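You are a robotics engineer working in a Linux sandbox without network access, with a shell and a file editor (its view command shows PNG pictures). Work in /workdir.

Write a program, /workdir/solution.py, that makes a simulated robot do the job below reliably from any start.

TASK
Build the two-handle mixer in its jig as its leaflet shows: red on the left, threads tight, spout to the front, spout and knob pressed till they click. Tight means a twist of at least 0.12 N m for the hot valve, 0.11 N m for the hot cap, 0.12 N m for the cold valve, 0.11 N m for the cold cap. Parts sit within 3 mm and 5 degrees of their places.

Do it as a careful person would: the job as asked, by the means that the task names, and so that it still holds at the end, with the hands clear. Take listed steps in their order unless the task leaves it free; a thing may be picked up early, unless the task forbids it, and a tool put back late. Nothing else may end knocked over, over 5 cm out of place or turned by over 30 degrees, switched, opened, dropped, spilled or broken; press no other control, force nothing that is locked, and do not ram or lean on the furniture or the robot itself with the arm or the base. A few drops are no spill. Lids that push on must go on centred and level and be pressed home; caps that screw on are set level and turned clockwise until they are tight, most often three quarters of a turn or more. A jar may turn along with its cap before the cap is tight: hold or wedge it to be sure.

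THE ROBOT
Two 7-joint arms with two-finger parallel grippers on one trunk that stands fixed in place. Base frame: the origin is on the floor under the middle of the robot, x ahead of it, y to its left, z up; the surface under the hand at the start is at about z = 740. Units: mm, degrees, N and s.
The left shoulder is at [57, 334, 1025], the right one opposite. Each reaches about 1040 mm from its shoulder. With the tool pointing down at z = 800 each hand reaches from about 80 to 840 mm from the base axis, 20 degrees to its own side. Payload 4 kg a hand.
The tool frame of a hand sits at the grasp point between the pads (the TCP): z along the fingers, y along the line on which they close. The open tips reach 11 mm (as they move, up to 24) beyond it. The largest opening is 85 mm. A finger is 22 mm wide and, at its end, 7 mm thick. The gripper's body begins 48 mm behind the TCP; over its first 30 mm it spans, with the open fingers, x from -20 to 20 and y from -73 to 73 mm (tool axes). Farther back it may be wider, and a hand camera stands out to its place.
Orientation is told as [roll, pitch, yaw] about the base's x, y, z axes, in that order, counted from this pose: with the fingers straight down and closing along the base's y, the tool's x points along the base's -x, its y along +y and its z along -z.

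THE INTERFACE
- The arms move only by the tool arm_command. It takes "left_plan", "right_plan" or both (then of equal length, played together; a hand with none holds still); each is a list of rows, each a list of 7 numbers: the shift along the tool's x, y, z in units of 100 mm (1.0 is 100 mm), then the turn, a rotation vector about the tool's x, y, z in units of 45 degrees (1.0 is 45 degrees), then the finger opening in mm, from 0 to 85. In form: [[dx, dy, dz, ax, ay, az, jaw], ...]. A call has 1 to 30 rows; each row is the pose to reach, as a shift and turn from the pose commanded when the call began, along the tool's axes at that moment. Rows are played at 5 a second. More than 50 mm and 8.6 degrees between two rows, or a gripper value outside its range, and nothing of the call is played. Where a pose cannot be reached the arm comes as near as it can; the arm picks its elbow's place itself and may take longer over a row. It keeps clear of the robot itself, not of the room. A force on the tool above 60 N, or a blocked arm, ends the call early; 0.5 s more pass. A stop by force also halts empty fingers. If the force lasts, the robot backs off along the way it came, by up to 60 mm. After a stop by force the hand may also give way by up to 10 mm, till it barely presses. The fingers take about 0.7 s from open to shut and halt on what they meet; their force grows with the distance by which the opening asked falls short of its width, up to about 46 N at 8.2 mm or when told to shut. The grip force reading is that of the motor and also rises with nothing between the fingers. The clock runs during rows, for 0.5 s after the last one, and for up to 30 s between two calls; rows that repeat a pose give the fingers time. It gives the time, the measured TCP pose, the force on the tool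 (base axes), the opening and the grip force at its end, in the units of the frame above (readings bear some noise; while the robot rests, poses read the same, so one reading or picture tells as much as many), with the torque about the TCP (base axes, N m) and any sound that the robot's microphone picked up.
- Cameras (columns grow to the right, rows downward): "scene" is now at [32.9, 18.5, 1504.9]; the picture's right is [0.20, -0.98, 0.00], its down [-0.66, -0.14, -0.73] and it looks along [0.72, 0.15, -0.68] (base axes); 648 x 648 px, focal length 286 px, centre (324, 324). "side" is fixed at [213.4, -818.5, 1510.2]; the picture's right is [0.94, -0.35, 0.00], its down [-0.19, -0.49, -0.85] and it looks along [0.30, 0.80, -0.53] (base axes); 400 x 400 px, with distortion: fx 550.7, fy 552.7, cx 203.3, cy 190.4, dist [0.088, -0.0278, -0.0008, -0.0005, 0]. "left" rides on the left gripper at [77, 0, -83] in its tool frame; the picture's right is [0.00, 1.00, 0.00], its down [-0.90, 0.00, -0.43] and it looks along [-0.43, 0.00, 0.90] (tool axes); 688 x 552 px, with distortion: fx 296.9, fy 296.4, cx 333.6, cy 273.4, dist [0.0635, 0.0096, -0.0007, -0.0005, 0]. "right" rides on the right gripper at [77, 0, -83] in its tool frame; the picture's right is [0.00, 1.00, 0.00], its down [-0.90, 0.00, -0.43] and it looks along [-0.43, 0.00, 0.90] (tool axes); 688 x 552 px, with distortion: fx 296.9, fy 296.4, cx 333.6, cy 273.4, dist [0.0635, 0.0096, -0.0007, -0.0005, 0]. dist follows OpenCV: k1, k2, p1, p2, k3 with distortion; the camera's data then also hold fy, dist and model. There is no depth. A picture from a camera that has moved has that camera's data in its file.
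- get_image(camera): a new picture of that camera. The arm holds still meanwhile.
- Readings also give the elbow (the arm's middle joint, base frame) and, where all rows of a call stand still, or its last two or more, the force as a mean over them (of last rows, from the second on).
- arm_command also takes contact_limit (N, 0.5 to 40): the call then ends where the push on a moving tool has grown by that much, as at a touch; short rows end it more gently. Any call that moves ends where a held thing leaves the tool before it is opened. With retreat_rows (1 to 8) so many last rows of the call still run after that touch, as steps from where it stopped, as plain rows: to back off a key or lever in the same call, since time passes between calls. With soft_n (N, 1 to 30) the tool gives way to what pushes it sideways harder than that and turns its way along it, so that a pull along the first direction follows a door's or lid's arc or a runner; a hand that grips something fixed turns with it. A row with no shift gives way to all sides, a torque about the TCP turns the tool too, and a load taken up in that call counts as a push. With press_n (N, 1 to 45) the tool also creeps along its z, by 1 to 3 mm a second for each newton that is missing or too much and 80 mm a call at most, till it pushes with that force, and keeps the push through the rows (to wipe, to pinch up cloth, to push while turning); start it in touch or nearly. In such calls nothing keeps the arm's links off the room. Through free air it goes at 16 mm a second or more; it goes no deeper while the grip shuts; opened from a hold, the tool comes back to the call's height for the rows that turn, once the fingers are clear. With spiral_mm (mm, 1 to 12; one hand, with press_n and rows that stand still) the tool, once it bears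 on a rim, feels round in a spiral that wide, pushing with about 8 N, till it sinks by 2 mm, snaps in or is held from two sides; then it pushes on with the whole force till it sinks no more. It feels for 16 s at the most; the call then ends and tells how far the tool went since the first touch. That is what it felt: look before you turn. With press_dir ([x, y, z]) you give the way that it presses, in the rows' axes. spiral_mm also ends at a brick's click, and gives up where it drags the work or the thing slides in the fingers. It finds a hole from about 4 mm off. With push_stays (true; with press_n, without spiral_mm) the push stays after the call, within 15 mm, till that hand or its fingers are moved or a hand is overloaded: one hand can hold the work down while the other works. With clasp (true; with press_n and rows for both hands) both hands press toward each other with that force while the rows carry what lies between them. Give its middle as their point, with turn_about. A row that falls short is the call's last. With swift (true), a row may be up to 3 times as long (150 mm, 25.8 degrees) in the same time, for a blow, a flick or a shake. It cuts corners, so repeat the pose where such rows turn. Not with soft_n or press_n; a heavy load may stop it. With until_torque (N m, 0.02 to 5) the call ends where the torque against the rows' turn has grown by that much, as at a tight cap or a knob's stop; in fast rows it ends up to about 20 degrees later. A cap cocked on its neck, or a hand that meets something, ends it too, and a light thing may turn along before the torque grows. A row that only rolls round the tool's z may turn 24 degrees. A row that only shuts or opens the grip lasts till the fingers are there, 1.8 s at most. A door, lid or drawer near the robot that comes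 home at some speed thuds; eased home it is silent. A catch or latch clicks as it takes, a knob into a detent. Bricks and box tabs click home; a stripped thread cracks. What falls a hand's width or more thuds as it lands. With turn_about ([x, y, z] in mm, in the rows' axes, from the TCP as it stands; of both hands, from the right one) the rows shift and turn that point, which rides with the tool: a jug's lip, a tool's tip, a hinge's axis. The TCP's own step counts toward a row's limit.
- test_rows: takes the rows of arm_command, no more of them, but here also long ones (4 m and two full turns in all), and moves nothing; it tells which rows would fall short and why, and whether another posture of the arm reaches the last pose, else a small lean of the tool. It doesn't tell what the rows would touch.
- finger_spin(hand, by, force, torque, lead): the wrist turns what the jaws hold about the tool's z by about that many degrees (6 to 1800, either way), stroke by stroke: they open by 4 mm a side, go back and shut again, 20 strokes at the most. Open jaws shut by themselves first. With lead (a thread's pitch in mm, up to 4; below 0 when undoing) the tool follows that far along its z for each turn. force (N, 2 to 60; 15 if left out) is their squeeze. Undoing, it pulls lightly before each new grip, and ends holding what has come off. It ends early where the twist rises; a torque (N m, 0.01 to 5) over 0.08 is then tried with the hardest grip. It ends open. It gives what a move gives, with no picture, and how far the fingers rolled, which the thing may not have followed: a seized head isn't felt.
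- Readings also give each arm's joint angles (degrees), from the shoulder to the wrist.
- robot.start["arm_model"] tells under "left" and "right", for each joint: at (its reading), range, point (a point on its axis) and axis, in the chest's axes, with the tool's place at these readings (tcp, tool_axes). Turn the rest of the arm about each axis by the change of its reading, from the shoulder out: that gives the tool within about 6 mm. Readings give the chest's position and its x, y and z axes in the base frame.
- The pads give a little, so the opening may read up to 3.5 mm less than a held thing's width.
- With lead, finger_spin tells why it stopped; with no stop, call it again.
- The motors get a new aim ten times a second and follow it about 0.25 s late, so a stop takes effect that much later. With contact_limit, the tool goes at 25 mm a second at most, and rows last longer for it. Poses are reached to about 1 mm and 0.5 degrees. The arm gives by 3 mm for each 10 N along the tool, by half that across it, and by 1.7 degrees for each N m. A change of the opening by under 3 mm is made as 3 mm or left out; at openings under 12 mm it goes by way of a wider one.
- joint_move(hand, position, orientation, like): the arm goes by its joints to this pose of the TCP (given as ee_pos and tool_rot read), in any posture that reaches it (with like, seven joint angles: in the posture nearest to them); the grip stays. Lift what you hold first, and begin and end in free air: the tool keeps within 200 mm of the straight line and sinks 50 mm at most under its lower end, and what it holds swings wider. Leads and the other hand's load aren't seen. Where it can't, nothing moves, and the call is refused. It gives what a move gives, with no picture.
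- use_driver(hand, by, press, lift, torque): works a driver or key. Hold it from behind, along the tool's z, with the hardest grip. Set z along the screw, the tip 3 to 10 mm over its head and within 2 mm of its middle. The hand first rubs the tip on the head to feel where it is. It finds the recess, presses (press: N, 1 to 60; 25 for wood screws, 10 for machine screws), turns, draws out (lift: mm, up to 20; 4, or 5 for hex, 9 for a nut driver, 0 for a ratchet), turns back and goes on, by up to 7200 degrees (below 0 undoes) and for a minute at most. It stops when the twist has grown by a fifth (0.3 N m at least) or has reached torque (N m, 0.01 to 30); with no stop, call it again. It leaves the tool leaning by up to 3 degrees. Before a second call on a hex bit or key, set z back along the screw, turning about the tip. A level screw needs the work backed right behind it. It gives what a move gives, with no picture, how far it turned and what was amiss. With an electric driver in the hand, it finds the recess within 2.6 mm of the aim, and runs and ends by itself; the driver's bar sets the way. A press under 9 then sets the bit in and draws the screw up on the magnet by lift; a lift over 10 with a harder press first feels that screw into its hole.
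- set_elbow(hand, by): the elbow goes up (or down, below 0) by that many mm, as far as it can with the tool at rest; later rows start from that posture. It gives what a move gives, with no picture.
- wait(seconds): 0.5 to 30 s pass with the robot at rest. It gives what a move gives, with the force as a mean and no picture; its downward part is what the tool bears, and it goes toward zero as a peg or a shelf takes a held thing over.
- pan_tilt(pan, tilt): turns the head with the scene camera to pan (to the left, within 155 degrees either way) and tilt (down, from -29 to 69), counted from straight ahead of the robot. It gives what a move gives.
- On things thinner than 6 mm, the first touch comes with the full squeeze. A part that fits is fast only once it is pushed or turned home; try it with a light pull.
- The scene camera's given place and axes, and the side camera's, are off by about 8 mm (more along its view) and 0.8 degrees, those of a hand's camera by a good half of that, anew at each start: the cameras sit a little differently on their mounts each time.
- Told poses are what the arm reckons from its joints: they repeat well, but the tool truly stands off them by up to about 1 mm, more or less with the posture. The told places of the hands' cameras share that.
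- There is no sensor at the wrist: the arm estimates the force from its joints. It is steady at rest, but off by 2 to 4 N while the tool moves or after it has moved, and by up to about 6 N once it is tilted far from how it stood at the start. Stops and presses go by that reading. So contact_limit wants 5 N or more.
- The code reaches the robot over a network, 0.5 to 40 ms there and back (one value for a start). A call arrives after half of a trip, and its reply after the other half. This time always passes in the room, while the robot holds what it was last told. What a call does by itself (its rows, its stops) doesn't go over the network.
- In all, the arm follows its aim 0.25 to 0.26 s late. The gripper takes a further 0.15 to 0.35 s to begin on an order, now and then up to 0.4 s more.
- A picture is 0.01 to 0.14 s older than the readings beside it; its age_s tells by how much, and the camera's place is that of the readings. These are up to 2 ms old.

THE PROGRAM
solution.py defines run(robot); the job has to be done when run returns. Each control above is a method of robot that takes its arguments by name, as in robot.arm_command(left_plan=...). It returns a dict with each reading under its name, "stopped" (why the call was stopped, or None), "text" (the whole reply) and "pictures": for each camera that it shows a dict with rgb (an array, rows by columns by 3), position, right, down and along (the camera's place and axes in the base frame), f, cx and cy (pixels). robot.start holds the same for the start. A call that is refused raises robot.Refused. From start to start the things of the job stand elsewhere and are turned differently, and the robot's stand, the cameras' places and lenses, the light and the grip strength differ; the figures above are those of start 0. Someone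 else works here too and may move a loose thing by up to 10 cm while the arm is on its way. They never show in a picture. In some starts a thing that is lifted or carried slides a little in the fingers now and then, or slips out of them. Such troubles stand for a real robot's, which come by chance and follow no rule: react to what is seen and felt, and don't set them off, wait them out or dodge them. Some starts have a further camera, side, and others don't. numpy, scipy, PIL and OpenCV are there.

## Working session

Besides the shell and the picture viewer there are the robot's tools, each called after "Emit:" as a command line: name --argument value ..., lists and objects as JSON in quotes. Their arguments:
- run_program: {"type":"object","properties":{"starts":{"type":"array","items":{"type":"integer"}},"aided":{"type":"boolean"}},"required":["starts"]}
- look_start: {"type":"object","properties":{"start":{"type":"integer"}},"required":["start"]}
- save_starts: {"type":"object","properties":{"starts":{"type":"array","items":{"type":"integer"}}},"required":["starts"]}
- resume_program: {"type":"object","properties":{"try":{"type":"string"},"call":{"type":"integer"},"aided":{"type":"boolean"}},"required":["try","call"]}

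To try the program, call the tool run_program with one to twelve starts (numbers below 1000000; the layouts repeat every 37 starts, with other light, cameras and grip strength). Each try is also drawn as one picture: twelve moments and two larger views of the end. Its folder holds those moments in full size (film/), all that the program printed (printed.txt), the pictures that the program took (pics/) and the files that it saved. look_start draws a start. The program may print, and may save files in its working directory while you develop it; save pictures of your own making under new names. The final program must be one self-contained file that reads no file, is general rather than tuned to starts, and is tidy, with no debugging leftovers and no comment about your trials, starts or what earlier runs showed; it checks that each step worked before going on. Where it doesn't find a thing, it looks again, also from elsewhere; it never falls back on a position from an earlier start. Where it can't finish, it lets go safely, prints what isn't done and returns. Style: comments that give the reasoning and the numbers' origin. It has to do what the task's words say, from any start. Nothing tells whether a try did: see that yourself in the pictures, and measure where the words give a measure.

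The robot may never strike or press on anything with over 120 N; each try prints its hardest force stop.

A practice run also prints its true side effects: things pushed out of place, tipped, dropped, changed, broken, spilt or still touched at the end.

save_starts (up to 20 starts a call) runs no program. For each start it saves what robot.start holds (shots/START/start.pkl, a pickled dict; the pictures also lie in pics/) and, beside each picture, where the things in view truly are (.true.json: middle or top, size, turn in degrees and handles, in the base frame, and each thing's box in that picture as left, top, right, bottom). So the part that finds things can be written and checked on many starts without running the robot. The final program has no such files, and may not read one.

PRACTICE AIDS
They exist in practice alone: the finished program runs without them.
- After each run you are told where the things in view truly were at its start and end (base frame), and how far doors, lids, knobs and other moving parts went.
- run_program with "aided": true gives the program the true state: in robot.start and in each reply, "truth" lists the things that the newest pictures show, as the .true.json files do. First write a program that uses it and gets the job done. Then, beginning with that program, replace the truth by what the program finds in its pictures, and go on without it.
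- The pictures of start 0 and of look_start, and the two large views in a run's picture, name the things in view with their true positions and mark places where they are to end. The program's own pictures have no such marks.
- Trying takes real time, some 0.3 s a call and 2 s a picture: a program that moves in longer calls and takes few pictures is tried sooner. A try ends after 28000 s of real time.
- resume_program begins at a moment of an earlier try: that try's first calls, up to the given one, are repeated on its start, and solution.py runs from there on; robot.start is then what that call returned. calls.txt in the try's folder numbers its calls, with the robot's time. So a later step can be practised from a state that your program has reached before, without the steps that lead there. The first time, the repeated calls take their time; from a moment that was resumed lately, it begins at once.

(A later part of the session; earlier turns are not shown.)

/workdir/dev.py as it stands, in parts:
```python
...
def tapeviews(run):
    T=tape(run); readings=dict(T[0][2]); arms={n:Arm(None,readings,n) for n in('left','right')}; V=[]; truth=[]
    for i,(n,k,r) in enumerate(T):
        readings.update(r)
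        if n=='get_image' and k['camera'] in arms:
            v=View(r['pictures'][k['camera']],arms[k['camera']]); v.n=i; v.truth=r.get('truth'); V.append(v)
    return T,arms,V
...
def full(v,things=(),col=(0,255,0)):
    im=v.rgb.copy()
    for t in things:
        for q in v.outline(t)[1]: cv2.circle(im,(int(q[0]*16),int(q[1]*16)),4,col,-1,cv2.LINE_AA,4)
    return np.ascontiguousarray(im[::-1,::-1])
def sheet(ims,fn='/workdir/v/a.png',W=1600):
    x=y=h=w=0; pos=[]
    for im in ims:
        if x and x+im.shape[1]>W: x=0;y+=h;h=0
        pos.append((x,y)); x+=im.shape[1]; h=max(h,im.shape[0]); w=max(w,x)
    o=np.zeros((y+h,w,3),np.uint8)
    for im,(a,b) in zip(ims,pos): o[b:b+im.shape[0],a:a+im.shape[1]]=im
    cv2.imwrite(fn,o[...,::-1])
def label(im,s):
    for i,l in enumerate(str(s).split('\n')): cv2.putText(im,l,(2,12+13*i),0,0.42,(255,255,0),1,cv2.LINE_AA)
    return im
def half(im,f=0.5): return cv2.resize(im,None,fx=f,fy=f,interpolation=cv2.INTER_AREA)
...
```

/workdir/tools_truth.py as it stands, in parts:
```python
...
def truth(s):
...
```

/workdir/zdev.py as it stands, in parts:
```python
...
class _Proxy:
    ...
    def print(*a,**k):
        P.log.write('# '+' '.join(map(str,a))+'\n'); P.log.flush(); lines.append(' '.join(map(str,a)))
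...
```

```bash
cd /workdir; cat src/b_vision.py
```

```text
# ------------------------------------------------------------------------------------------
# Vision. Chrome mirrors whatever is near, so things are known by their edges: a shape is laid
# over several pictures at once, and colour only tells the painted parts from each other.
# ------------------------------------------------------------------------------------------
DIRECTIONS = 8     # edge directions that the search tells apart
SEARCH_STEP = 2.0  # and the places


def screened(points, eye, things):
    """Which of the points the things hide from the eye."""
    hidden = np.zeros(len(points), bool)
    if len(points):
        rays = unit(eye - points)
        for thing in things:
            aside = np.linalg.norm(np.cross(thing.centre - points, rays), axis=1)
            if aside.min() < thing.shape.radius:
                local = inv(thing.pose)
                hidden |= thing.shape.hides(apply(local, points + 1.5 * rays), apply(local, eye))
    return hidden


class View:
    """A picture from a hand's camera, or from the head's if no arm is given."""

    def __init__(self, picture, arm=None):
        self.arm = arm
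        self.tool, self.opening = (arm.pose, arm.gap) if arm else (None, None)
        self.rgb = np.ascontiguousarray(picture["rgb"])
        self.size = np.array(self.rgb.shape[1::-1])
        self.focal = np.array([picture["f"], picture.get("fy", picture["f"])])
        self.middle = np.array([picture["cx"], picture["cy"]]) - 0.5  # told from a pixel's corner
        self.distortion = picture.get("dist", np.zeros(5))
        self.told = shifted(*picture["position"])
        self.told[:3, :3] = np.stack([picture[axis] for axis in ("right", "down", "along")], 1)

    @property
    def camera(self):
        return self.told @ self.arm.mount if self.arm else self.told

    def pixels(self, points):
        """Where points given in the camera's frame show."""
        k1, k2, p1, p2, _ = self.distortion
        depth = np.maximum(points[..., 2], 1.0)
        x, y = np.clip(points[..., 0] / depth, -3, 3), np.clip(points[..., 1] / depth, -3, 3)
        r2 = x * x + y * y
        grow = 1 + k1 * r2 + k2 * r2 * r2
        return self.middle + self.focal * np.stack(
            [x * grow + 2 * p1 * x * y + p2 * (r2 + 2 * x * x),
             y * grow + 2 * p2 * x * y + p1 * (r2 + 2 * y * y)], -1)

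    def project(self, points):
        return self.pixels(apply(inv(self.camera), points))

    def shows(self, points, margin=None):
        """Which points lie in the picture and not behind the hand."""
        uv = self.project(points)
        border = 6 + (margin or 0)
        inside = ((uv > border) & (uv < self.size - 1 - border)).all(-1)
        to_tool = inv(self.tool)
        eye = apply(to_tool, self.camera[:3, 3])
        rays = apply(to_tool, points) - eye + 1e-9
        margin = self.arm.mount_doubt if margin is None else margin
        for low, high in both_halves(hand_boxes(self.opening)[:5]):
            ends = np.stack([(low - margin - eye) / rays, (high + margin - eye) / rays])
            enter, leave = ends.min(0).max(-1), ends.max(0).min(-1)
            inside &= ~((enter < leave) & (enter < 1) & (leave > 0))
        return inside

    @cached_property
    def image(self):
        """The square root evens out the contrast between shadow and light."""
        return cv2.GaussianBlur(16 * np.sqrt(self.rgb.astype(np.float32) + 4), (0, 0), 0.8)

    @cached_property
    def gradient(self):
        """Size and direction of the colour gradient."""
        smooth = cv2.GaussianBlur(self.image, (0, 0), 0.6)
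        gx, gy = (cv2.Sobel(smooth, -1, *order) / 8 for order in ((1, 0), (0, 1)))
        xx, yy, xy = (gx * gx).sum(2), (gy * gy).sum(2), (gx * gy).sum(2)
        size = np.sqrt((xx + yy + np.hypot(xx - yy, 2 * xy)) / 2)
        return size, np.arctan2(2 * xy, xx - yy) / 2

    @cached_property
    def grain(self):
        """Most of a picture is bare board or table, so the median gradient is its noise."""
        return max(float(np.median(self.gradient[0][:self.size[1] // 2])), 0.6)

    @cached_property
    def edges(self):
        """Thin edges, from 0 (grain, soft shadows) to 1 (sharp and clear)."""
        size, direction = self.gradient
        u, v = np.meshgrid(*(np.arange(n, dtype=np.float32) for n in self.size))
        du, dv = np.cos(direction), np.sin(direction)
        beside = {k: cv2.remap(size, u + k * du, v + k * dv, cv2.INTER_LINEAR)
                  for k in (-3, -1, 1, 3)}
        height = (size - np.minimum(beside[-3], beside[3])) / self.grain
        crest = (size >= beside[-1]) & (size > beside[1])
        return (crest * np.clip((height - 1.5) / 3, 0, 1)).astype(np.float32)

    @cached_property
    def edge_maps(self):
        """For each direction, how near an edge of about that direction is, from 0 to 255.
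        The slack is what SEARCH_STEP makes in pixels on the table."""
        slack = np.clip(SEARCH_STEP * 0.8 * self.focal[0] / (self.camera[2, 3] - TABLE_TOP), 1.5, 3.5)
        reach = np.arange(-int(2 * slack), int(2 * slack) + 1)
        maps = []
        for k in range(DIRECTIONS):
            agree = np.cos(self.gradient[1] - k * np.pi / DIRECTIONS) ** 2
            found = (255 * self.edges * np.clip((agree - 0.72) / 0.2, 0, 1)).astype(np.uint8)
            for axis in (0, 1):
                fading = [cv2.convertScaleAbs(found, alpha=np.exp(-0.5 * (d / slack) ** 2))
                          for d in reach]
                found = np.max([np.roll(image, d, axis) for image, d in zip(fading, reach)], 0)
            maps.append(found)
        return np.array(maps)

    @cached_property
    def paint_maps(self):
        """For each material, the pixels that have its colour. Colours are logarithms of red and
        blue over green, less the board's, which takes out the light's and the camera's cast.
        So measured, the table and the knob lie at (0.1, -0.2), wood at (0.3, -0.5), brass at
        (0.35, -1.2), red at (1.3, -0.3) and blue at (-0.5, 0.5); the limits lie between."""
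        r, g, b = cv2.split(np.log((cv2.GaussianBlur(self.rgb, (0, 0), 0.8) + np.float32(3))
                                   / (self.arm.board_colour + 3).astype(np.float32)))
        x, y = r - g, b - g
        red = x + 0.45 * y > 0.25
        blue = (y > 0.2) | ((y > 0.03) & (y + 0.6 * x > 0.09))
        grey = ~red & ~blue & (y > -0.36)
        maps = {CHROME: grey, BRASS: ~red & (y < -0.55), RED: red, BLUE: blue,
                WHITE: grey & (y < -0.07) & (g > -0.45), WOOD: ~red & (y < -0.3) & (y > -0.8)}
        return np.array([maps[material] for material in sorted(maps)], np.uint8) * 255

    def sample(self, image, uv):
        u, v = np.clip(np.round(uv), 0, self.size - 1).astype(int).T
        return image[v.T, u.T]

    def hidden(self, points, others):
        return ~self.shows(points) | screened(points, self.camera[:3, 3], others)

    def outline(self, thing, others=()):
        """The thing's visible edge points (in its own frame), their pixels, the edges' normals
        in the picture, and their lengths in pixels."""
        shape = thing.shape
        drawn = shape.outline(apply(inv(thing.pose), self.camera[:3, 3]))
        drawn = drawn[~self.hidden(apply(thing.pose, shape.edge_points[drawn]), others)]
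        points = shape.edge_points[drawn]
        to_camera = inv(self.camera) @ thing.pose
        uv = self.pixels(apply(to_camera, points))
        step = 2 * (self.pixels(apply(to_camera, points + shape.edge_steps[drawn] / 2)) - uv)
        return points, uv, unit(step[:, ::-1] * [-1, 1]), np.linalg.norm(step, axis=1)

    def nearest_edges(self, uv, normals, reach):
        """For each pixel the offset along its normal to the likeliest edge within reach, and
        how clear (0 to 1) that edge is."""
        offsets = np.arange(-reach - 3, reach + 3.01, 0.5)
        lines = uv[:, None] + offsets[:, None] * normals[:, None]
        along = (normals[:, ::-1] * [-1, 1])[:, None]
        rows = [cv2.remap(self.image, (lines + k * along).astype(np.float32), None,
                          cv2.INTER_CUBIC, borderMode=cv2.BORDER_REPLICATE) for k in (-1.5, 0, 1.5)]
        profile = sum(rows) / 3
        slope = np.linalg.norm(profile[:, 2:] - profile[:, :-2], axis=2)
        sideways = np.linalg.norm(rows[2] - rows[0], axis=2)[:, 5:-5] / 3
        left, mid, right = slope[:, 3:-5], slope[:, 4:-4], slope[:, 5:-3]
        height = (mid - np.minimum(slope[:, :-8], slope[:, 8:])) / self.grain
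        clear = (np.clip((height - 1.0) / 3, 0, 1) * (mid >= left) * (mid > right)
                 * np.clip(2 - 3.5 * sideways / (mid + 1e-6), 0, 1))
        offsets = offsets[5:-5] + 0.25 * (left - right) / np.minimum(left - 2 * mid + right, -1e-6)
        pick = np.argmax(clear * mid ** 0.3 * np.exp(-np.minimum((offsets / reach) ** 2, 9)), 1)
        index = np.arange(len(uv))
        return offsets[index, pick], clear[index, pick]


def solve(things, views, to_camera, x, spread, reaches, update, others):
    """Edge fit of parameters x, which are expected within the spread of 0. The things share one
    pose: to_camera(x, view) in a camera's frame; update(x) returns them as x places them.
    Each round looks for edges within a shorter reach."""
    spread = np.asarray(spread, float)
    for reach in reaches:
        pairs = []
        for thing, placed in zip(things, update(x)):
            for view in views:
                points, uv, normals, length = view.outline(
                    placed, [other for other in others if other.shape is not thing.shape])
                if len(points):
                    offset, clear = view.nearest_edges(uv, normals, reach)
                    pairs.append((view, points, uv + offset[:, None] * normals, normals,
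                                  clear * np.minimum(length, 5) / 5))
        if not pairs:
            break

        def misses(x):
            return np.concatenate([
                ((view.pixels(apply(to_camera(x, view), points)) - edge) * normals).sum(1)
                for view, points, edge, normals, _ in pairs])

        trust = np.concatenate([pair[-1] for pair in pairs])
        miss = misses(x)
        slopes = np.stack([(misses(x + 0.01 * e) - miss) / 0.01 for e in np.eye(len(x))], 1)
        step = np.zeros(len(x))
        for _ in range(6):  # reweighted least squares: stray edges lose their say
            weight = trust / (1 + ((miss + slopes @ step) / (0.3 * reach)) ** 2)
            step = -np.linalg.solve(slopes.T * weight @ slopes + np.diag(spread ** -2),
                                    slopes.T @ (weight * miss) + x / spread ** 2)
        x = x + step
    update(x)
    return x


def refine(thing, views, others=(), spread=(5, 5, 5, 10, 10, 10), reaches=(4, 3, 2, 1.5, 1.5),
           axes=np.eye(4)):
    """The thing moved to where it fits the pictures best. spread is how far it may be off,
    along and about the given axes through its centre."""
    pivot = axes.copy()
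    pivot[:3, 3] = thing.centre
    rest = inv(pivot) @ thing.pose
    to_view = {view: inv(view.camera) for view in views}

    def pose(x):
        return pivot @ shifted(*x[:3]) @ turned(x[3:]) @ rest

    x = solve([thing], views, lambda x, view: to_view[view] @ pose(x), np.zeros(6), spread,
              reaches, lambda x: [thing.at(pose(x))], others)
    return thing.at(pose(x))


def agreement(thing, views, others=()):
    """The share of the thing's outline that has an edge under it, and that outline's length."""
    found = total = 0.0
    for view in views:
        points, uv, normals, length = view.outline(thing, others)
        if len(points):
            offset, clear = view.nearest_edges(uv, normals, 2.0)
            found += length @ (clear * np.exp(-np.minimum((offset / 1.3) ** 2, 9)))
            total += length.sum()
    return found / max(total, 1.0), total


@cache
def sketch(shape, direction):
    """A few points of the outline as seen from a direction, the edges' ways there, and a few
    points of the surface with their paint."""
    eye = shape.centre + 250 * unit(np.array(direction))
    drawn = shape.outline(eye)
    facing = (shape.normals * unit(eye - shape.points)).sum(1)
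    faces = np.flatnonzero((facing > 0.3) & (shape.paint < PLAIN))
    faces = faces[~shape.hides(shape.points[faces] + 1.2 * shape.normals[faces], eye)]
    length = np.linalg.norm(np.cross(shape.edge_steps[drawn], unit(eye - shape.centre)), axis=1)

    def spread(indices, weights, count):
        total = np.cumsum(weights)
        return indices[np.searchsorted(total, (np.arange(count) + 0.5) / count * total[-1])]

    area, paint = (facing * shape.areas)[faces], shape.paint[faces]
    drawn = spread(drawn, length, 64)
    faces = spread(faces, area / np.bincount(paint, area)[paint], 24)  # each paint counts alike
    return shape.edge_points[drawn], shape.edge_steps[drawn], shape.points[faces], shape.paint[faces]


def slide(shape, poses, views, reach):
    """Slide the shape over the table from each pose, by up to reach either way.
    Returns each pose's best score and that pose moved to its best place."""
    steps = np.arange(-reach, reach + 0.1, SEARCH_STEP)
    shifts = np.stack(np.meshgrid(steps, steps, [0.0]), -1).reshape(-1, 3)
    centre = apply(poses[0], shape.centre)
    edge_score = paint_score = 0.0
    for view in views:
        width, area = view.size[0], view.size.prod()
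        to_camera = inv(view.camera) @ poses
        eyes = np.round(8 * unit(inv(to_camera)[:, :3, 3] - shape.centre))
        points, ways, faces, paint = map(np.array, zip(*(sketch(shape, tuple(eye)) for eye in eyes)))
        uv, ahead, face_uv = (
            view.pixels(local @ to_camera[:, :3, :3].transpose(0, 2, 1) + to_camera[:, None, :3, 3])
            for local in (points, points + ways / 2, faces))
        way = ahead - uv
        sector = np.round(np.arctan2(way[..., 0], -way[..., 1]) / np.pi * DIRECTIONS) % DIRECTIONS
        moves = (np.round(view.project(centre + shifts) - view.project(centre)) @ (1, width))

        def mean_of(maps, layer, pixels):
            index = (layer * area + np.round(pixels) @ (1, width)).astype(np.int32)
            return maps.take(index[..., None] + moves.astype(np.int32), mode="clip").mean(1) / 255

        edge_score += mean_of(view.edge_maps, sector, uv) / len(views)
        paint_score += mean_of(view.paint_maps, paint, face_uv) / len(views)
    score = edge_score * paint_score ** 2
    best = poses.copy()
    best[:, :3, 3] += shifts[score.argmax(1)]
    return score.max(1), best
```

```bash
cd /workdir; cat src/c_arm.py src/d_scene.py
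```

```text
# ------------------------------------------------------------------------------------------
# The arms.
# ------------------------------------------------------------------------------------------
FINGERS_DOWN = np.diag([-1.0, 1.0, -1.0, 1.0])
ROW_SHIFT, ROW_TURN, ROW_ROLL, ROWS = 40.0, 8.0, 20.0, 30  # a little inside the stated limits
OPEN = 85.0
TOUCH = 8.0  # N: twice the error of the force reading on a moving tool


class Trouble(Exception):
    """A step went otherwise than planned; it may be tried again."""


def tool_pose(position, camera_side, lean=(0.0, 0.0, 0.0)):
    """The fingers down and the camera towards a heading, then leant by a rotation vector."""
    return shifted(*position) @ turned(lean) @ turned(Z, camera_side + 180) @ FINGERS_DOWN


def side_and_lean(tool):
    lean = swing(-Z, tool[:3, 2])
    return heading(lean[:3, :3].T @ tool[:3, 0]), rotation_vector(lean)


def backed_off(tool, distance):
    return tool @ shifted(z=-distance)


def raised(pose, height):
    return shifted(z=height) @ pose


class Arm:
    def __init__(self, robot, readings, name):
        self.robot, self.readings, self.name = robot, readings, name
        self.side = 1 if name == "left" else -1
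        model = readings["arm_model"][name]
        shoulder, elbow, wrist = np.array(model["point"])[[1, 3, 5]]
        self.shoulder = shoulder + readings["chest position"]
        self.upper_arm, self.forearm, self.hand = np.linalg.norm(
            [elbow - shoulder, wrist - elbow, model["tcp"] - wrist], axis=1)
        self.stretch = self.upper_arm + self.forearm - 14  # a straight elbow stalls the arm
        self.mount, self.mount_doubt = np.eye(4), 6.0  # the camera's error, till it is known
        self.jaw = OPEN
        self.heard = ""

    def call(self, control, **arguments):
        reply = getattr(self.robot, control)(**arguments)
        self.readings.update(reply)
        self.heard += " ".join(line for line in reply["text"].splitlines() if "heard" in line)
        return reply

    def reading(self, name):
        return np.array(self.readings[f"{self.name}_{name}"], float)

    @property
    def gap(self):
        return float(self.reading("finger_gap"))

    @property
    def pose(self):
        roll, pitch, yaw = self.reading("tool_rot")
        return (shifted(*self.reading("ee_pos")) @ turned(Z, yaw) @ turned(Y, pitch)
                @ turned(X, roll) @ FINGERS_DOWN)

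    def look(self):
        return View(self.call("get_image", camera=self.name)["pictures"][self.name], self)

    # What the arm can reach, reckoned with its elbow up.
    def span(self, tool):
        """From the shoulder to the wrist."""
        return tool[:3, 3] - self.hand * tool[:3, 2] - self.shoulder

    def roll(self, tool):
        """About the last joint's angle: 0 with the camera on the side away from the shoulder."""
        return wrap(side_and_lean(tool)[0] - heading(self.span(tool)))

    def effort(self, tool):
        """0 for an easy pose, about 1 close to a joint's end, infinite beyond."""
        span = self.span(tool)
        length = np.linalg.norm(span)
        lean = angle(tool[:3, 2], -Z)
        if not 330 < length < self.stretch or lean > 92 or span[0] < 120:
            return np.inf
        out = span / length
        along = (self.upper_arm ** 2 - self.forearm ** 2 + length ** 2) / (2 * length)
        elbow = along * out + np.sqrt(self.upper_arm ** 2 - along ** 2) * unit(Z - out[2] * out)
        bend = angle(span - elbow, tool[:3, 2])  # joint 6 ends at 117, joint 7 at 175
        near = np.array([(length - self.stretch) / 40, (bend - 110) / 20,
                         (abs(self.roll(tool)) - 155 + lean / 3) / 60]) + 1
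        return np.inf if near.max() > 1 else float((np.maximum(near, 0) ** 2).sum())

    def drawn_in(self, tool):
        """The pose, moved level towards the shoulder as far as the arm's length asks."""
        span = self.span(tool)
        level = span * [1, 1, 0]
        excess = np.linalg.norm(level) - np.sqrt(max(self.stretch ** 2 - span[2] ** 2, 0))
        return shifted(*-max(excess, 0) * unit(level)) @ tool

    def way(self, start, goal, step=ROW_SHIFT):
        """Poses from start to goal, the wrist rolling the way round that its last joint can."""
        (side, lean), (goal_side, goal_lean) = side_and_lean(start), side_and_lean(goal)
        twist = wrap(goal_side - side)
        roll = self.roll(start)
        if abs(roll) > 150:  # which end of its range the joint is at, only the reading tells
            roll = -self.side * self.reading("joint angles")[6]
        roll += twist + wrap(heading(self.span(start)) - heading(self.span(goal)))
        if abs(roll - self.roll(goal)) > 180 and abs(twist) > 10:
            twist -= 360 * np.sign(roll - self.roll(goal))
        shift = goal[:3, 3] - start[:3, 3]
        count = int(max(np.linalg.norm(shift) / step,
                        (abs(twist) + np.linalg.norm(goal_lean - lean)) / ROW_TURN)) + 1
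        return [tool_pose(start[:3, 3] + t * shift, side + t * twist, lean + t * (goal_lean - lean))
                for t in np.arange(1, count + 1) / count]

    # Moves.
    def play(self, poses, **options):
        """Go through the poses. Returns why the arm stopped early, or None."""
        origin = self.pose
        for first in range(0, len(poses), ROWS):
            steps = [inv(origin) @ pose for pose in poses[first:first + ROWS]]
            rows = [[*(step[:3, 3] / 100).tolist(), *(rotation_vector(step) / 45).tolist(),
                     float(self.jaw)] for step in steps]
            reply = self.call("arm_command", **{f"{self.name}_plan": rows}, **options)
            if reply["stopped"] or "out of reach" in reply["text"]:
                return reply["stopped"] or "out of reach"
            origin = origin @ steps[-1]
        return None

    def follow(self, poses):
        stopped = self.play(poses)
        if stopped:
            raise Trouble(f"the {self.name} arm stopped: {stopped}")

    def move(self, goal, step=ROW_SHIFT):
        self.follow(self.way(self.pose, goal, step))

    def settle(self, goal):
        """Friction leaves the tool about 1 mm short; a second and third go make that up."""
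        for _ in range(3):
            if np.linalg.norm(self.pose[:3, 3] - goal[:3, 3]) > 0.35:
                self.move(goal)

    def feel(self, goal):
        """Go slowly towards the goal till something is touched. Returns how far short it ends.
        The force reading may end the move in free air, so a touch has to repeat."""
        direction = unit(goal[:3, 3] - self.pose[:3, 3])
        for _ in range(6):
            before = self.pose[:3, 3]
            stopped = self.play(self.way(self.pose, goal, 10), contact_limit=TOUCH)
            if not stopped or direction @ (self.pose[:3, 3] - before) < 1.0:
                break
        return direction @ (goal[:3, 3] - self.pose[:3, 3])

    def grip(self, jaw):
        self.jaw = min(jaw, OPEN)
        self.play([self.pose])


# ------------------------------------------------------------------------------------------
# What stands where, and how near the hand may come to it.
# ------------------------------------------------------------------------------------------
AMPLE = 15.0  # a clearance beyond this is no better


def find_board(view):
    """The work frame from the head's picture, to about 15 mm, or None. The board is the one
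    large thing on the table that is bluer than the grey room (blue to red: 1.45 times)."""
    cell = 5.0
    ratio = (view.rgb[..., 2] + 3.0) / (view.rgb[..., 0] + 3.0)
    blue = np.pad((ratio > 1.25 * np.median(ratio))[1:-1, 1:-1], 1)  # nothing beyond the border
    grid = np.stack(np.meshgrid(np.arange(200, 1150, cell), np.arange(-800, 800, cell), [0.0],
                                indexing="ij"), -1)[:, :, 0]
    size = ((BOARD_HIGH - BOARD_LOW) / cell).astype(int)
    best, work = 0.7, None  # the parts on it hide up to a fifth of it
    for yaw in range(-30, 31):
        plane = shifted(z=TABLE_TOP + BOARD_THICKNESS) @ turned(Z, yaw)
        votes = view.sample(blue, view.project(apply(plane, grid))).astype(float)
        share = ndimage.gaussian_filter(ndimage.uniform_filter(votes, size, mode="constant"), 2)
        if share.max() > best:
            middle = grid[np.unravel_index(share.argmax(), share.shape)]
            best, work = share.max(), plane @ shifted(*middle[:2] - (BOARD_LOW + BOARD_HIGH) / 2)
    return work


class Scene:
    def __init__(self, work):
        self.work = work
        self.loose = []    # things, in the base frame
        self.mounted = []  # things, in the work frame: they go along if the board slides

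    @property
    def fixed(self):
        return ([Thing(name, self.work, shape) for name, shape in FIXTURES.items()]
                + [thing.at(self.work @ thing.pose) for thing in self.mounted])

    def things(self, but=None):
        return self.fixed + [thing for thing in self.loose if thing is not but]

    def obstacles(self, but=None):
        return np.vstack([thing.cloud for thing in self.things(but)] + [apply(self.work, LEAFLET)])

    def floor(self, points, margin=0.0):
        """The height of the board or of the table under the points."""
        xy = apply(inv(self.work), points)[..., :2]
        on_board = ((xy > BOARD_LOW - margin) & (xy < BOARD_HIGH + margin)).all(-1)
        return self.work[2, 3] - BOARD_THICKNESS * ~on_board


CORNERS = np.array(list(itertools.product((0, 1), repeat=3)))


def box_corners(boxes):
    return boxes[:, CORNERS, (0, 1, 2)].reshape(-1, 3)


def hand_clearance(tool, boxes, points):
    """The least distance from the hand to the points, up to AMPLE."""
    local = (points - tool[:3, 3]) @ tool[:3, :3]
    local[:, 1] = np.abs(local[:, 1])
    local = local[((local > boxes.min((0, 1)) - AMPLE) & (local < boxes.max((0, 1)) + AMPLE)).all(1)]
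    outside = np.maximum(boxes[:, :1] - local, local - boxes[:, 1:])
    distance = np.linalg.norm(np.maximum(outside, 0), axis=2) + np.minimum(outside.max(2), 0)
    return distance.min(initial=AMPLE)


def floor_clearance(scene, tool, boxes):
    corners = apply(tool, box_corners(both_halves(boxes)))
    return (corners[:, 2] - scene.floor(corners, margin=8)).min()


def travel(arm, scene, goal, load=None):
    """Up, across and down to the goal, as low as is clear of everything. load: the held thing,
    in the tool's frame."""
    start, points, boxes = arm.pose, scene.obstacles(), hand_boxes(arm.jaw or arm.gap)
    nearest = cKDTree(points)

    def clear(tool):
        room = min(hand_clearance(tool, boxes, points), floor_clearance(scene, tool, boxes) - 25)
        if load:
            cloud = apply(tool, load.cloud)
            room = min(room, cloud[:, 2].min() - scene.work[2, 3] - 15,
                       nearest.query(cloud, distance_upper_bound=AMPLE)[0].min())
        return room > 10

    step = 30 if load else ROW_SHIFT
    for height in max(start[2, 3], goal[2, 3]) + np.arange(0, 260, 15):
        up, over = (raised(pose, height - pose[2, 3]) for pose in (start, goal))
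        across = [arm.drawn_in(pose) for pose in [up] + arm.way(up, over, 15)]
        if all(map(clear, across)):
            break
    else:
        raise Trouble("no clear way")
    corners = [start, across[0], across[-1], goal]
    arm.follow([arm.drawn_in(pose) for a, b in zip(corners, corners[1:])
                for pose in arm.way(a, b, step)])


def viewpoints(arms, scene, point, distance, count, subject=None):
    """Up to count poses of one arm that aim at the point from well different directions.
    The camera sees the tool's axis from 50 mm beyond the TCP on, between the open fingers."""
    points, boxes = scene.obstacles(), hand_boxes(OPEN)
    screens = scene.things(subject) if subject else []
    options = []
    for arm in arms:
        back = unit((arm.shoulder - point) * [1, 1, 0])
        for lean, around in [(0, 0), (15, 0)] + list(itertools.product((25, 40), (-50, 0, 50))):
            tip = lean * np.cross(Z, apply(turned(Z, around), back))
            for roll in range(-135, 136, 45):
                tool = backed_off(tool_pose(point, heading(-back) + roll, tip), distance)
                cost = arm.effort(tool) + lean / 40 + np.linalg.norm(point - arm.shoulder) / 100
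                if (cost < np.inf and hand_clearance(tool, boxes, points) >= AMPLE
                        and floor_clearance(scene, tool, boxes) > AMPLE):
                    eye = apply(tool, CAMERA_IN_TOOL)
                    if subject:
                        sample = subject.cloud[::len(subject.cloud) // 40]
                        cost += 4 * screened(sample, eye, screens).mean()
                    options.append((cost, arm, tool, unit(eye - point)))
    chosen = []
    while options and len(chosen) < count:
        chosen.append(min(options, key=lambda option: option[0] + sum(
            3 * np.exp(-(angle(option[3], other[3]) / 30) ** 2) for other in chosen)))
        options = [option for option in options
                   if option[1] is chosen[0][1] and option is not chosen[-1]]
    return [(arm, tool) for _, arm, tool, _ in chosen]


def calibrate(arm, scene, views):
    """Fit the camera's place on the hand, and the work frame, to the fixtures in the views.
    Returns how well the ports fit in the end."""
    work = scene.work
    board = apply(work, np.mgrid[-80:160:10, -300:300:10, :1].reshape(3, -1).T)
    arm.board_colour = np.median(np.vstack(
        [view.sample(view.rgb, view.project(board[view.shows(board)])) for view in views]), 0)
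    spread = np.array([3, 3, 6, 0.5, 0.5, 0.5, 20, 20, 1, 2])

    def frame(x):
        return work @ shifted(*x[6:9]) @ turned(Z, x[9])

    def mount(x):
        return shifted(*x[:3]) @ turned(x[3:6])

    def to_camera(x, view):
        return inv(view.told @ mount(x)) @ frame(x)

    def update(x):
        arm.mount, scene.work = mount(x), frame(x)
        return scene.fixed + [Thing("board", scene.work, BOARD)]

    def misses(x):
        return np.r_[x / spread, np.ravel([view.pixels(apply(to_camera(x, view), point)) - seen
                                           for view, point, seen in sightings]) / 2]

    # The small round fixtures, each sought by itself, bring the fit near; all edges finish it.
    x = np.zeros(10)
    for reach in (40, 14):
        sightings = []
        for view, mark in itertools.product(views, update(x)[:6]):
            if view.shows(mark.centre, 20):
                (score,), (pose,) = slide(mark.shape, mark.pose[None], [view], reach)
                if score > 0.2:
                    sightings.append((view, mark.shape.centre, view.project(mark.at(pose).centre)))
        x = least_squares(misses, x, loss="soft_l1", x_scale=spread).x
    solve(update(x), views, to_camera, x, spread, (4, 3, 3, 2, 1.5, 1.5), update, scene.things())
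    arm.mount_doubt = 2.0
    return min(agreement(port, views, scene.fixed[2:])[0] for port in scene.fixed[:2])
```

```bash
cd /workdir; cat dev.py zdev.py ex2.py t6.py t8.py tools_truth.py
```

```text
import pickle,glob,json,sys,time
for f in sorted(glob.glob('/workdir/src/[a-h]_*.py')): exec(compile(open(f).read(),f,'exec'))
np.set_printoptions(precision=2,suppress=True,linewidth=170,legacy='1.25')
def tape(run):
    T=pickle.load(open(f'/workdir/runs/{run}/tape.pkl','rb'))
    for n,k,r in T:
        for p in r['pictures'].values(): p['rgb']=cv2.imdecode(p['rgb'],1)
    return T
def tapeviews(run):
    T=tape(run); readings=dict(T[0][2]); arms={n:Arm(None,readings,n) for n in('left','right')}; V=[]; truth=[]
    for i,(n,k,r) in enumerate(T):
        readings.update(r)
        if n=='get_image' and k['camera'] in arms:
            v=View(r['pictures'][k['camera']],arms[k['camera']]); v.n=i; v.truth=r.get('truth'); V.append(v)
    return T,arms,V
def overlay(v,things,sc=3,half=None,others=(),centre=None,col=(0,255,0)):
    c=v.project(things[0].centre if centre is None else centre)
    if half is None: half=int(things[0].shape.radius*297/np.linalg.norm(things[0].centre-v.camera[:3,3])*1.15)+6
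    if sc>20: sc=sc/(2*half)
    M=np.array([[-sc,0,sc*(c[0]+half)],[0,-sc,sc*(c[1]+half)]]); n=int(round(2*half*sc))
    im=cv2.warpAffine(v.rgb,M,(n,n),flags=cv2.INTER_CUBIC)
    for t in things:
        P,uv,nr,L=v.outline(t,[o for o in others if o.shape is not t.shape])
        for q in uv@M[:,:2].T+M[:,2]: cv2.circle(im,(int(q[0]*16),int(q[1]*16)),10,col,-1,cv2.LINE_AA,4)
    return im
def full(v,things=(),col=(0,255,0)):
    im=v.rgb.copy()
    for t in things:
        for q in v.outline(t)[1]: cv2.circle(im,(int(q[0]*16),int(q[1]*16)),4,col,-1,cv2.LINE_AA,4)
    return np.ascontiguousarray(im[::-1,::-1])
def sheet(ims,fn='/workdir/v/a.png',W=1600):
    x=y=h=w=0; pos=[]
    for im in ims:
        if x and x+im.shape[1]>W: x=0;y+=h;h=0
        pos.append((x,y)); x+=im.shape[1]; h=max(h,im.shape[0]); w=max(w,x)
    o=np.zeros((y+h,w,3),np.uint8)
    for im,(a,b) in zip(ims,pos): o[b:b+im.shape[0],a:a+im.shape[1]]=im
    cv2.imwrite(fn,o[...,::-1])
def label(im,s):
    for i,l in enumerate(str(s).split('\n')): cv2.putText(im,l,(2,12+13*i),0,0.42,(255,255,0),1,cv2.LINE_AA)
    return im
def half(im,f=0.5): return cv2.resize(im,None,fx=f,fy=f,interpolation=cv2.INTER_AREA)
NAMES={'bell shroud':'shroud','cross handle':'handle','spout ring':'ring','waste rod':'rod','rod knob':'knob','swan spout':'spout','hot valve':'hot valve','cold valve':'cold valve','hot cap':'hot cap','cold cap':'cold cap'}
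def alltruth(T):
    out=[]
    for n,k,r in T:
        for t in r.get('truth') or []:
            if t['name'] in NAMES and not any(o['name']==t['name'] and np.linalg.norm(np.subtract(o['centre'],t['centre']))<20 for o in out): out.append(t)
    return out
def near(V,c,n=4,dmax=450):
    vs=[v for v in V if v.shows(np.array([c],float),20).all() and np.linalg.norm(v.camera[:3,3]-c)<dmax]
    return sorted(vs,key=lambda v:np.linalg.norm(v.camera[:3,3]-c))[:n]
def fit_truth(t,V,others):
    kind=NAMES[t['name']]; sh=SHAPES[kind]; c=np.array(t['centre']); vs=near(V,c)
    if kind=='spout': P=[shifted(*c)@shifted(0,-46,-84)@turned(Z,90)@turned(Y,3)]
    elif t['tilt']<4: P=[shifted(*c)@turned(Z,t['yaw']+d)@shifted(*-sh.centre) for d in (0,30)]
    else: P=[shifted(*c)@turned(Z,a)@turned(Y,t['tilt'])@turned(Z,b)@shifted(*-sh.centre) for a in range(0,360,12) for b in ((0,30) if 'valve' in kind else (0,))]
    P=sorted(P,key=lambda p:-agreement(Thing(kind,p),vs[:2])[0])[:4] if len(P)>4 else P
    F=[refine(Thing(kind,p),vs,others) for p in P]
    return max(F,key=lambda f:agreement(f,vs,others)[0]),vs


# ---- development harness (not part of the final file) ----
import pickle as _pk, time as _tm, traceback as _tb, os as _os, glob as _gl
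np.set_printoptions(precision=1, suppress=True, linewidth=200, legacy='1.25')
_run, _print = run, print
class _Proxy:
    def __init__(s, robot, tape=None):
        s._r=robot; s.Refused=robot.Refused; s.log=open('log.txt','w'); s.tape=[]; s.old=tape or []
        s.start=s.old[0][2] if s.old else robot.start
        s.tape.append(('start',{},s.start)); s.t0=_tm.process_time()
    def __getattr__(s, name):
        def call(**kw):
            n=len(s.tape)
            if n<len(s.old):
                if s.old[n][0]!=name: raise RuntimeError(f'tape differs at {n}: {name} / {s.old[n][0]}')
                r=s.old[n][2]
            else: r=getattr(s._r,name)(**kw)
            s.tape.append((name,kw,r))
            h=kw.get('hand') or kw.get('camera') or ('left' if 'left_plan' in kw else 'right')
            if h in ('left','right') and h+'_ee_pos' in r:
                notes=[l[:150] for l in r['text'].split('\n') if not l.startswith(('left_','right_','time_s','chest','head pan')) and 'joints allow' not in l]
                rows=kw.get(h+'_plan',[]); o={k:v for k,v in kw.items() if not k.endswith('_plan') and k not in('hand','camera')}
                s.log.write(f"{n} t{r['time_s']} {h[0].upper()} {name[:5]}{len(rows) or ''} {o or ''} {r[h+'_ee_pos']} {r[h+'_tool_rot']} F{r[h+'_ft_force']} T{r[h+'_torque'][2]} g{r[h+'_finger_gap']} q{[round(q) for q in r[h+'_joint angles']]} e{[round(q) for q in r[h+'_elbow']]} {notes or ''}\n".replace(', ',','))
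            else: s.log.write(f'{n} {name} {r["text"][:300]!r}\n')
            s.log.flush(); return r
        return call
def _pack(tape):
    def pic(p): return dict(p,rgb=cv2.imencode('.png',np.ascontiguousarray(p['rgb']),[cv2.IMWRITE_PNG_COMPRESSION,1])[1])
    return [(n,k,dict(r,pictures={c:pic(p) for c,p in (r.get('pictures') or {}).items()})) for n,k,r in tape]
def _unpack(fn,upto=None):
    T=_pk.load(open(fn,'rb'))[:upto]
    for n,k,r in T:
        for p in r['pictures'].values(): p['rgb']=cv2.imdecode(p['rgb'],1)
    return T
_RESUME=None
def run(robot):
    global print
    P=_Proxy(robot,_unpack(_RESUME[0],_RESUME[1]+1) if _RESUME else None)
    def print(*a,**k):
        P.log.write('# '+' '.join(map(str,a))+'\n'); P.log.flush(); lines.append(' '.join(map(str,a)))
    lines=[]
    try: _run(P)
    except Exception: print(_tb.format_exc())
    _pk.dump(_pack(P.tape),open('tape.pkl','wb'))
    _print(lines[-1][-600:] if lines else '', f'| cpu {_tm.process_time()-P.t0:.0f}s')


def run(robot):
    readings=dict(robot.start); arms=[Arm(robot,readings,n) for n in ('left','right')]
    scene=Scene(find_board(View(readings['pictures']['scene']))); print(scene.work[:3,3],heading(scene.work[:3,0]))
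    def park(arm): travel(arm,scene,tool_pose((400,arm.side*400,1040),0))
    scene.loose=[Thing('spout',scene.work@shifted(*SPOUT_STAND,0)@turned(Z,a)) for a in range(0,360,45)]
    for arm in arms: park(arm)
    for arm in arms:
        hub=apply(scene.work,(0,0,70))
        stops=viewpoints([arm],scene,hub,130,5); stops.sort(key=lambda s:arm.roll(s[1]))
        for p in [(-90,250),(90,250)]+[(-110,0)]*(arm.side>0):
            stops+=viewpoints([arm],scene,apply(scene.work,(p[0],p[1]*arm.side,0)),200,2)
        for _,tool in stops:
            travel(arm,scene,tool); arm.look()
        # close looks for measuring the shapes
        seen={}
        for n,k,r in robot.tape:
            for t in r.get('truth') or []: seen[t['name'],round(t['centre'][1]/30)]=t
        for (name,_),t in seen.items():
            c=np.array(t['centre'])
            if arm.side>0 and name in('spout ring','hot cap','swan spout','cross handle','bell shroud','hot valve') and c[1]>hub[1]-200*(name=='hot valve') or arm.side<0 and name in ('rod knob','waste rod'):
                me=Thing('knob',shifted(*c)); scene.loose.append(me)
                for _,tool in viewpoints([arm],scene,c,{'swan spout':150,'waste rod':100}.get(name,65),2,me):
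                    print('close',name,c); travel(arm,scene,tool); arm.look()
                scene.loose.remove(me)
        park(arm)
    if abs(hub[1]-150)<25 and abs(hub[0]-700)<25:
        arm=arms[0]
        for y,z in ((400,1150),(400,1300),(200,1300)):
            arm.move(tool_pose((560,y,z),0,(0,-89,0))); arm.look()
    print('done')
exec(open('dev.py').read())
from tools_truth import truth
out={}
for s in (1,3,5,6,7,11,13,25,26):
    T,arms,V=tapeviews(f'018_start{s}')
    hub=np.r_[np.array([t for t in truth(s) if t['name']=='cold valve'][0]['centre'][:2])+[65,140],750]
    for n,arm in arms.items():
        scene=Scene(shifted(*hub+[20,-22,0])@turned(Z,2))
        t0=time.time(); vs=[v for v in V if v.arm is arm]
        ag=calibrate(arm,scene,vs[:5])
        print(s,n[0],'work',scene.work[:3,3]-hub,round(heading(scene.work[:3,0]),2),'mount',arm.mount[:3,3],rotation_vector(arm.mount),round(ag,2),round(agreement(Thing('b',scene.work,BOARD),vs)[0],2),round(time.time()-t0,1))
        out[s,n]=arm.mount; out[s,n,'work']=scene.work
        # all views, with lens terms
        m0,w0=arm.mount,scene.work; F=[Thing("board", w0, BOARD)] + scene.fixed; f0=vs[0].focal.copy(); c0=vs[0].middle.copy(); d0=np.array(vs[0].distortion)
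        def lens(x):
            for v in vs: v.focal=f0*(1+x[10]/100); v.middle=c0+x[11:13]; v.distortion=d0+[x[13]/100,0,0,0,0]
        def tc(x,v): lens(x); return inv(v.told@m0@shifted(*x[:3])@turned(x[3:6]))@w0@shifted(*x[6:9])@turned(Z,x[9])
        def up(x): lens(x); arm.mount=m0@shifted(*x[:3])@turned(x[3:6]); scene.work=w0@shifted(*x[6:9])@turned(Z,x[9]); return [f.at(scene.work) for f in F]
        x=solve(F,vs,tc,np.zeros(14),[3,3,6,.5,.5,.5,3,3,3,1,2,3,3,2],(4,3,3,2,2,1.5,1.5),up,scene.things())
        print('    all',scene.work[:3,3]-hub,round(heading(scene.work[:3,0]),2),'mount',arm.mount[:3,3],rotation_vector(arm.mount),'lens',x[10:],round(agreement(scene.fixed[0],vs[:5],scene.fixed[2:])[0],2),round(agreement(Thing('b',scene.work,BOARD),vs)[0],2))
pickle.dump(out,open('v/mounts.pkl','wb'))
exec(open('dev.py').read())
M=pickle.load(open('v/mounts.pkl','rb')); data=[]; poses={}
for s in (3,5,6,7,13,26):
    T,arms,V=tapeviews(f'018_start{s}')
    for n in arms: arms[n].mount=M[s,n]; arms[n].mount_doubt=2
    scene=Scene(M[s,'left','work'])
    g=apply(scene.work,np.stack(np.meshgrid(np.arange(-110,190,10),np.arange(-330,331,10),[0]),-1).reshape(-1,3))
    white={n:np.median(np.vstack([v.sample(v.rgb,v.project(g[v.shows(g)])) for v in [v for v in V if v.arm is a][:5]]),0) for n,a in arms.items()}
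    things=[fit_truth(t,V,scene.fixed) for t in alltruth(T)]
    print(s,white,[(t.kind,round(agreement(t,vs,scene.fixed)[0],2)) for t,vs in things])
    for t,vs in things+[(f,V[:5]) for f in scene.fixed]:
        for v in vs:
            P=apply(t.pose,t.shape.points); N=t.shape.normals@t.pose[:3,:3].T
            ok=np.flatnonzero((N*unit(v.camera[:3,3]-P)).sum(1)>0.4); ok=ok[~v.hidden(P[ok]+1.2*N[ok],[t]+scene.fixed)]
            if len(ok)<5: continue
            ok=np.random.choice(ok,60,p=t.shape.areas[ok]/t.shape.areas[ok].sum())
            c=(v.sample(cv2.GaussianBlur(v.rgb,(0,0),0.8),v.project(P[ok]))+3.)/(white[v.arm.name]+3)
            data.append(np.c_[c,t.shape.paint[ok]])
    for v in V[:9]:
        tb=apply(scene.work,np.c_[np.random.uniform(-220,-140,60),np.random.uniform(-300,300,60),np.full(60,-10)]); bd=g[np.random.choice(len(g),60)]
        for p,k in ((tb,8),(bd,6)):
            p=p[v.shows(p)]; data.append(np.c_[(v.sample(v.rgb,v.project(p))+3.)/(white[v.arm.name]+3),np.full(len(p),k)])
D=np.vstack(data); cols=[(200,200,200),(255,200,0),(255,0,0),(60,60,255),(255,255,255),(160,100,40),(0,200,200),(0,0,0),(0,255,0)]
im=np.zeros((700,1500,3),np.uint8)
for r,g,b,k in D[np.random.permutation(len(D))]:
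    if k==7: continue
    x=np.log(r/g); y=np.log(b/g)
    cv2.circle(im,(int(300+x*300),int(250-y*300)),1,cols[int(k)],-1); cv2.circle(im,(int(1050+np.log(r/b)*200),int(350-np.log(g)*200)),1,cols[int(k)],-1)
for d in np.arange(-1,2.1,.5):
    cv2.putText(im,str(d),(int(300+d*300),690),0,.4,(255,255,0)); cv2.putText(im,str(d),(0,int(250-d*300)),0,.4,(255,255,0)); cv2.putText(im,str(d),(int(1050+d*200),690),0,.4,(255,255,0)); cv2.putText(im,str(d),(820,int(350-d*200)),0,.4,(255,255,0))
sheet([im])
import json,glob
def truth(s):
    out=[]
    for c in ['scene','left','right','side']:
        try: d=json.load(open(f'/workdir/shots/{s}/pics/000_{c}.true.json'))
        except: continue
        for t in d['things']:
            if not any(o['name']==t['name'] and o['centre']==t['centre'] for o in out): out.append(t)
    return sorted(out,key=lambda t:t['name'])
```

```bash
cd /workdir; python -c "
from tools_truth import truth
import json
for t in truth(11): print({k:v for k,v in t.items() if k!='box'})
"; ls runs/018_start11 runs/018_start11/film; cat runs/018_start11/log.txt | head -30 | cut -c1-250
```

```text
{'name': 'bell shroud', 'centre': [464.0, 342.0, 765.0], 'size': [43.0, 43.0, 38.0], 'yaw': 76.0, 'tilt': 18, 'foot_top_z': [738.0, 791.0]}
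{'name': 'bell shroud', 'centre': [535.0, -165.0, 769.0], 'size': [43.0, 43.0, 38.0], 'yaw': -90.0, 'tilt': 0, 'foot_top_z': [750.0, 788.0]}
{'name': 'cold cap', 'centre': [535.0, -240.0, 757.0], 'size': [24.0, 24.0, 15.0], 'yaw': -90.0, 'tilt': 0, 'foot_top_z': [750.0, 765.0]}
{'name': 'cold valve', 'centre': [535.0, -90.0, 784.0], 'size': [22.0, 25.0, 67.0], 'yaw': -90.0, 'tilt': 0, 'foot_top_z': [751.0, 818.0]}
{'name': 'cross handle', 'centre': [625.0, 210.0, 760.0], 'size': [58.0, 58.0, 20.0], 'yaw': -90.0, 'tilt': 0, 'foot_top_z': [750.0, 770.0]}
{'name': 'cross handle', 'centre': [646.0, -115.0, 760.0], 'size': [58.0, 58.0, 20.0], 'yaw': 47.0, 'tilt': 0, 'foot_top_z': [750.0, 770.0]}
{'name': 'hot cap', 'centre': [464.0, 247.0, 752.0], 'size': [24.0, 24.0, 15.0], 'yaw': -92.0, 'tilt': 89, 'foot_top_z': [735.0, 769.0]}
{'name': 'hot valve', 'centre': [529.0, 52.0, 761.0], 'size': [22.0, 25.0, 67.0], 'yaw': 130.0, 'tilt': 90, 'foot_top_z': [750.0, 772.0]}
{'name': 'microfibre cloth', 'centre': [709.0, -433.0, 760.0], 'corners': [[622.0, -402.0, 751.0], [706.0, -531.0, 771.0], [806.0, -393.0, 771.0], [768.0, -310.0, 757.0]], 'top_z': 796.0, 'own_corners': [[682.0, -333.0, 743.0], [689.0, -473.0, 742.0], [677.0, -526.0, 767.0], [800.0, -321.0, 742.0]], 'lies_open': 0.31}
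{'name': 'rod knob', 'centre': [640.0, -198.0, 757.0], 'size': [15.0, 15.0, 20.0], 'yaw': 91.0, 'tilt': 90, 'foot_top_z': [749.0, 766.0]}
{'name': 'spout ring', 'centre': [630.0, 356.0, 758.0], 'size': [42.0, 42.0, 16.0], 'yaw': -111.0, 'tilt': 0, 'foot_top_z': [750.0, 766.0]}
{'name': 'swan spout', 'centre': [740.0, 236.0, 834.0], 'size': [32.0, 117.0, 167.0], 'yaw': -180.0, 'tilt': 3, 'foot_top_z': [747.0, 920.0]}
{'name': 'tap board', 'centre': [640.0, 50.0, 763.0], 'size': [680.0, 320.0, 46.0], 'yaw': -90.0, 'tilt': 0, 'foot_top_z': [740.0, 786.0]}
{'name': 'tap body', 'centre': [607.0, 50.0, 793.0], 'size': [160.0, 70.0, 85.0], 'yaw': -90.0, 'tilt': 0, 'foot_top_z': [751.0, 836.0]}
{'name': 'waste rod', 'centre': [730.0, -100.0, 797.0], 'size': [10.0, 10.0, 95.0], 'yaw': -90.0, 'tilt': 0, 'foot_top_z': [750.0, 845.0]}
runs/018_start11:
calls.txt
film
film.png
log.txt
pics
printed.txt
solution.py
tape.pkl

runs/018_start11/film:
00_0s.png
01_11s.png
02_32s.png
03_46s.png
04_59s.png
05_73s.png
06_94s.png
07_113s.png
08_130s.png
09_148s.png
10_188s.png
11_211s.png
# [605.  45. 750.] 0.0
1 t5.9 L arm_c25  [399.6,400.1,1039.4] [0.3,0.1,-180.0] F[-0.6,-0.3,0.7] T-0.2 g85.2 q[-43,9,-36,100,5,73,6] e[100,376,1441] 
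2 t11.5 R arm_c25  [399.7,-400.5,1040.0] [-0.2,0.2,-179.9] F[0.4,-0.3,-0.8] T0.16 g85.2 q[-20,7,-9,101,1,72,11] e[103,-352,1443] 
3 t18.3 L arm_c30  [527.8,13.0,947.6] [4.3,-39.8,15.7] F[-2.2,0.5,2.0] T-0.1 g85.2 q[25,44,-50,92,76,79,64] e[326,216,1330] 
4 t19.1 L arm_c1  [527.3,13.0,918.3] [4.3,-39.8,15.6] F[-0.5,0.0,1.6] T0.06 g85.2 q[26,46,-48,94,78,77,60] e[335,206,1318] 
5 get_image 'taken'
6 t22.3 L arm_c13  [605.3,45.5,949.1] [0.1,0.0,62.1] F[0.5,0.8,0.7] T0.13 g85.2 q[8,56,-56,52,44,89,68] e[405,287,1262] 
7 get_image 'taken'
8 t25.7 L arm_c14  [604.9,45.4,951.1] [0.2,-0.1,152.0] F[0.5,-0.4,0.2] T-0.02 g85.2 q[12,52,-41,52,31,85,-16] e[384,267,1286] 
9 get_image 'taken'
10 t29.1 L arm_c14  [605.2,44.3,949.7] [-0.2,0.2,-117.7] F[-0.8,0.0,0.4] T-0.02 g85.2 q[19,49,-22,52,17,82,-99] e[359,233,1304] 
11 get_image 'taken'
12 t32.3 L arm_c13  [586.7,127.3,919.1] [-4.1,-40.2,-71.3] F[0.2,1.8,-1.7] T0.07 g85.2 q[-24,43,-40,94,-19,38,-98] e[319,452,1333] 
13 get_image 'taken'
14 t38.9 L arm_c30  [519.9,283.8,950.5] [-0.2,2.4,98.0] F[-0.6,-1.1,-1.0] T-0.05 g85.2 q[-35,45,-73,91,43,75,40] e[295,509,1325] 
15 t40.1 L arm_c3  [516.0,295.3,950.6] [-0.1,-0.3,85.1] F[0.3,-1.4,-0.5] T0.02 g85.2 q[-36,47,-75,91,46,79,50] e[299,514,1318] 
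16 get_image 'taken'
17 t46.3 L arm_c28  [466.5,363.2,931.4] [16.6,-19.1,-98.1] F[-2.4,0.9,-0.2] T0.06 g85.2 q[-59,26,-48,114,-8,40,-64] e[146,486,1406] 
18 get_image 'taken'
19 t52.5 L arm_c28  [694.7,296.6,949.2] [0.0,-0.4,86.8] F[-0.3,0.1,0.9] T0.06 g85.2 q[-14,60,-61,45,50,93,69] e[410,427,1237] 
20 get_image 'taken'
21 t58.8 L arm_c28  [645.6,362.9,932.0] [16.8,-19.3,-96.4] F[-0.1,1.0,0.7] T-0.09 g85.2 q[-38,43,-41,81,6,51,-81] e[281,512,1333] 
22 get_image 'taken'
23 t65.4 L arm_c30  [499.8,55.7,948.7] [-0.8,0.3,63.4] F[0.3,-0.1,-1.3] T-0.12 g85.2 q[-3,53,-75,79,51,84,47] e[393,355,1281] 
24 t66.3 L arm_c2  [494.2,45.0,948.4] [0.1,-0.2,56.6] F[-0.2,-1.1,-0.8] T0.04 g85.2 q[0,54,-76,78,52,86,52] e[397,342,1276] 
25 get_image 'taken'
26 t72.6 L arm_c28  [485.7,129.2,931.4] [16.6,-18.9,-126.4] F[-0.3,0.6,-2.7] T-0.03 g85.2 q[-24,34,-51,103,4,42,-78] e[267,431,1377] 
27 get_image 'taken'
# close bell shroud [464. 342. 765.]
28 t78.4 L arm_c26  [463.9,341.4,829.6] [0.1,-0.1,91.0] F[-0.1,-0.4,0.1] T0.03 g85.2 q[-44,55,-72,110,60,64,35] e[299,574,1270] 
```

```bash
cd /workdir; cat > t9.py <<'E'
exec(open('dev.py').read())
T,arms,V=tapeviews('018_start11')
sheet([label(half(full(v),0.58),f'{v.n} {v.arm.name}') for v in V[:11]]+[label(half(full(v),0.58),f'{v.n} {v.arm.name}') for v in V if v.arm.name=='right'][4:9])
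E
python t9.py
```

```text
(no output)
```

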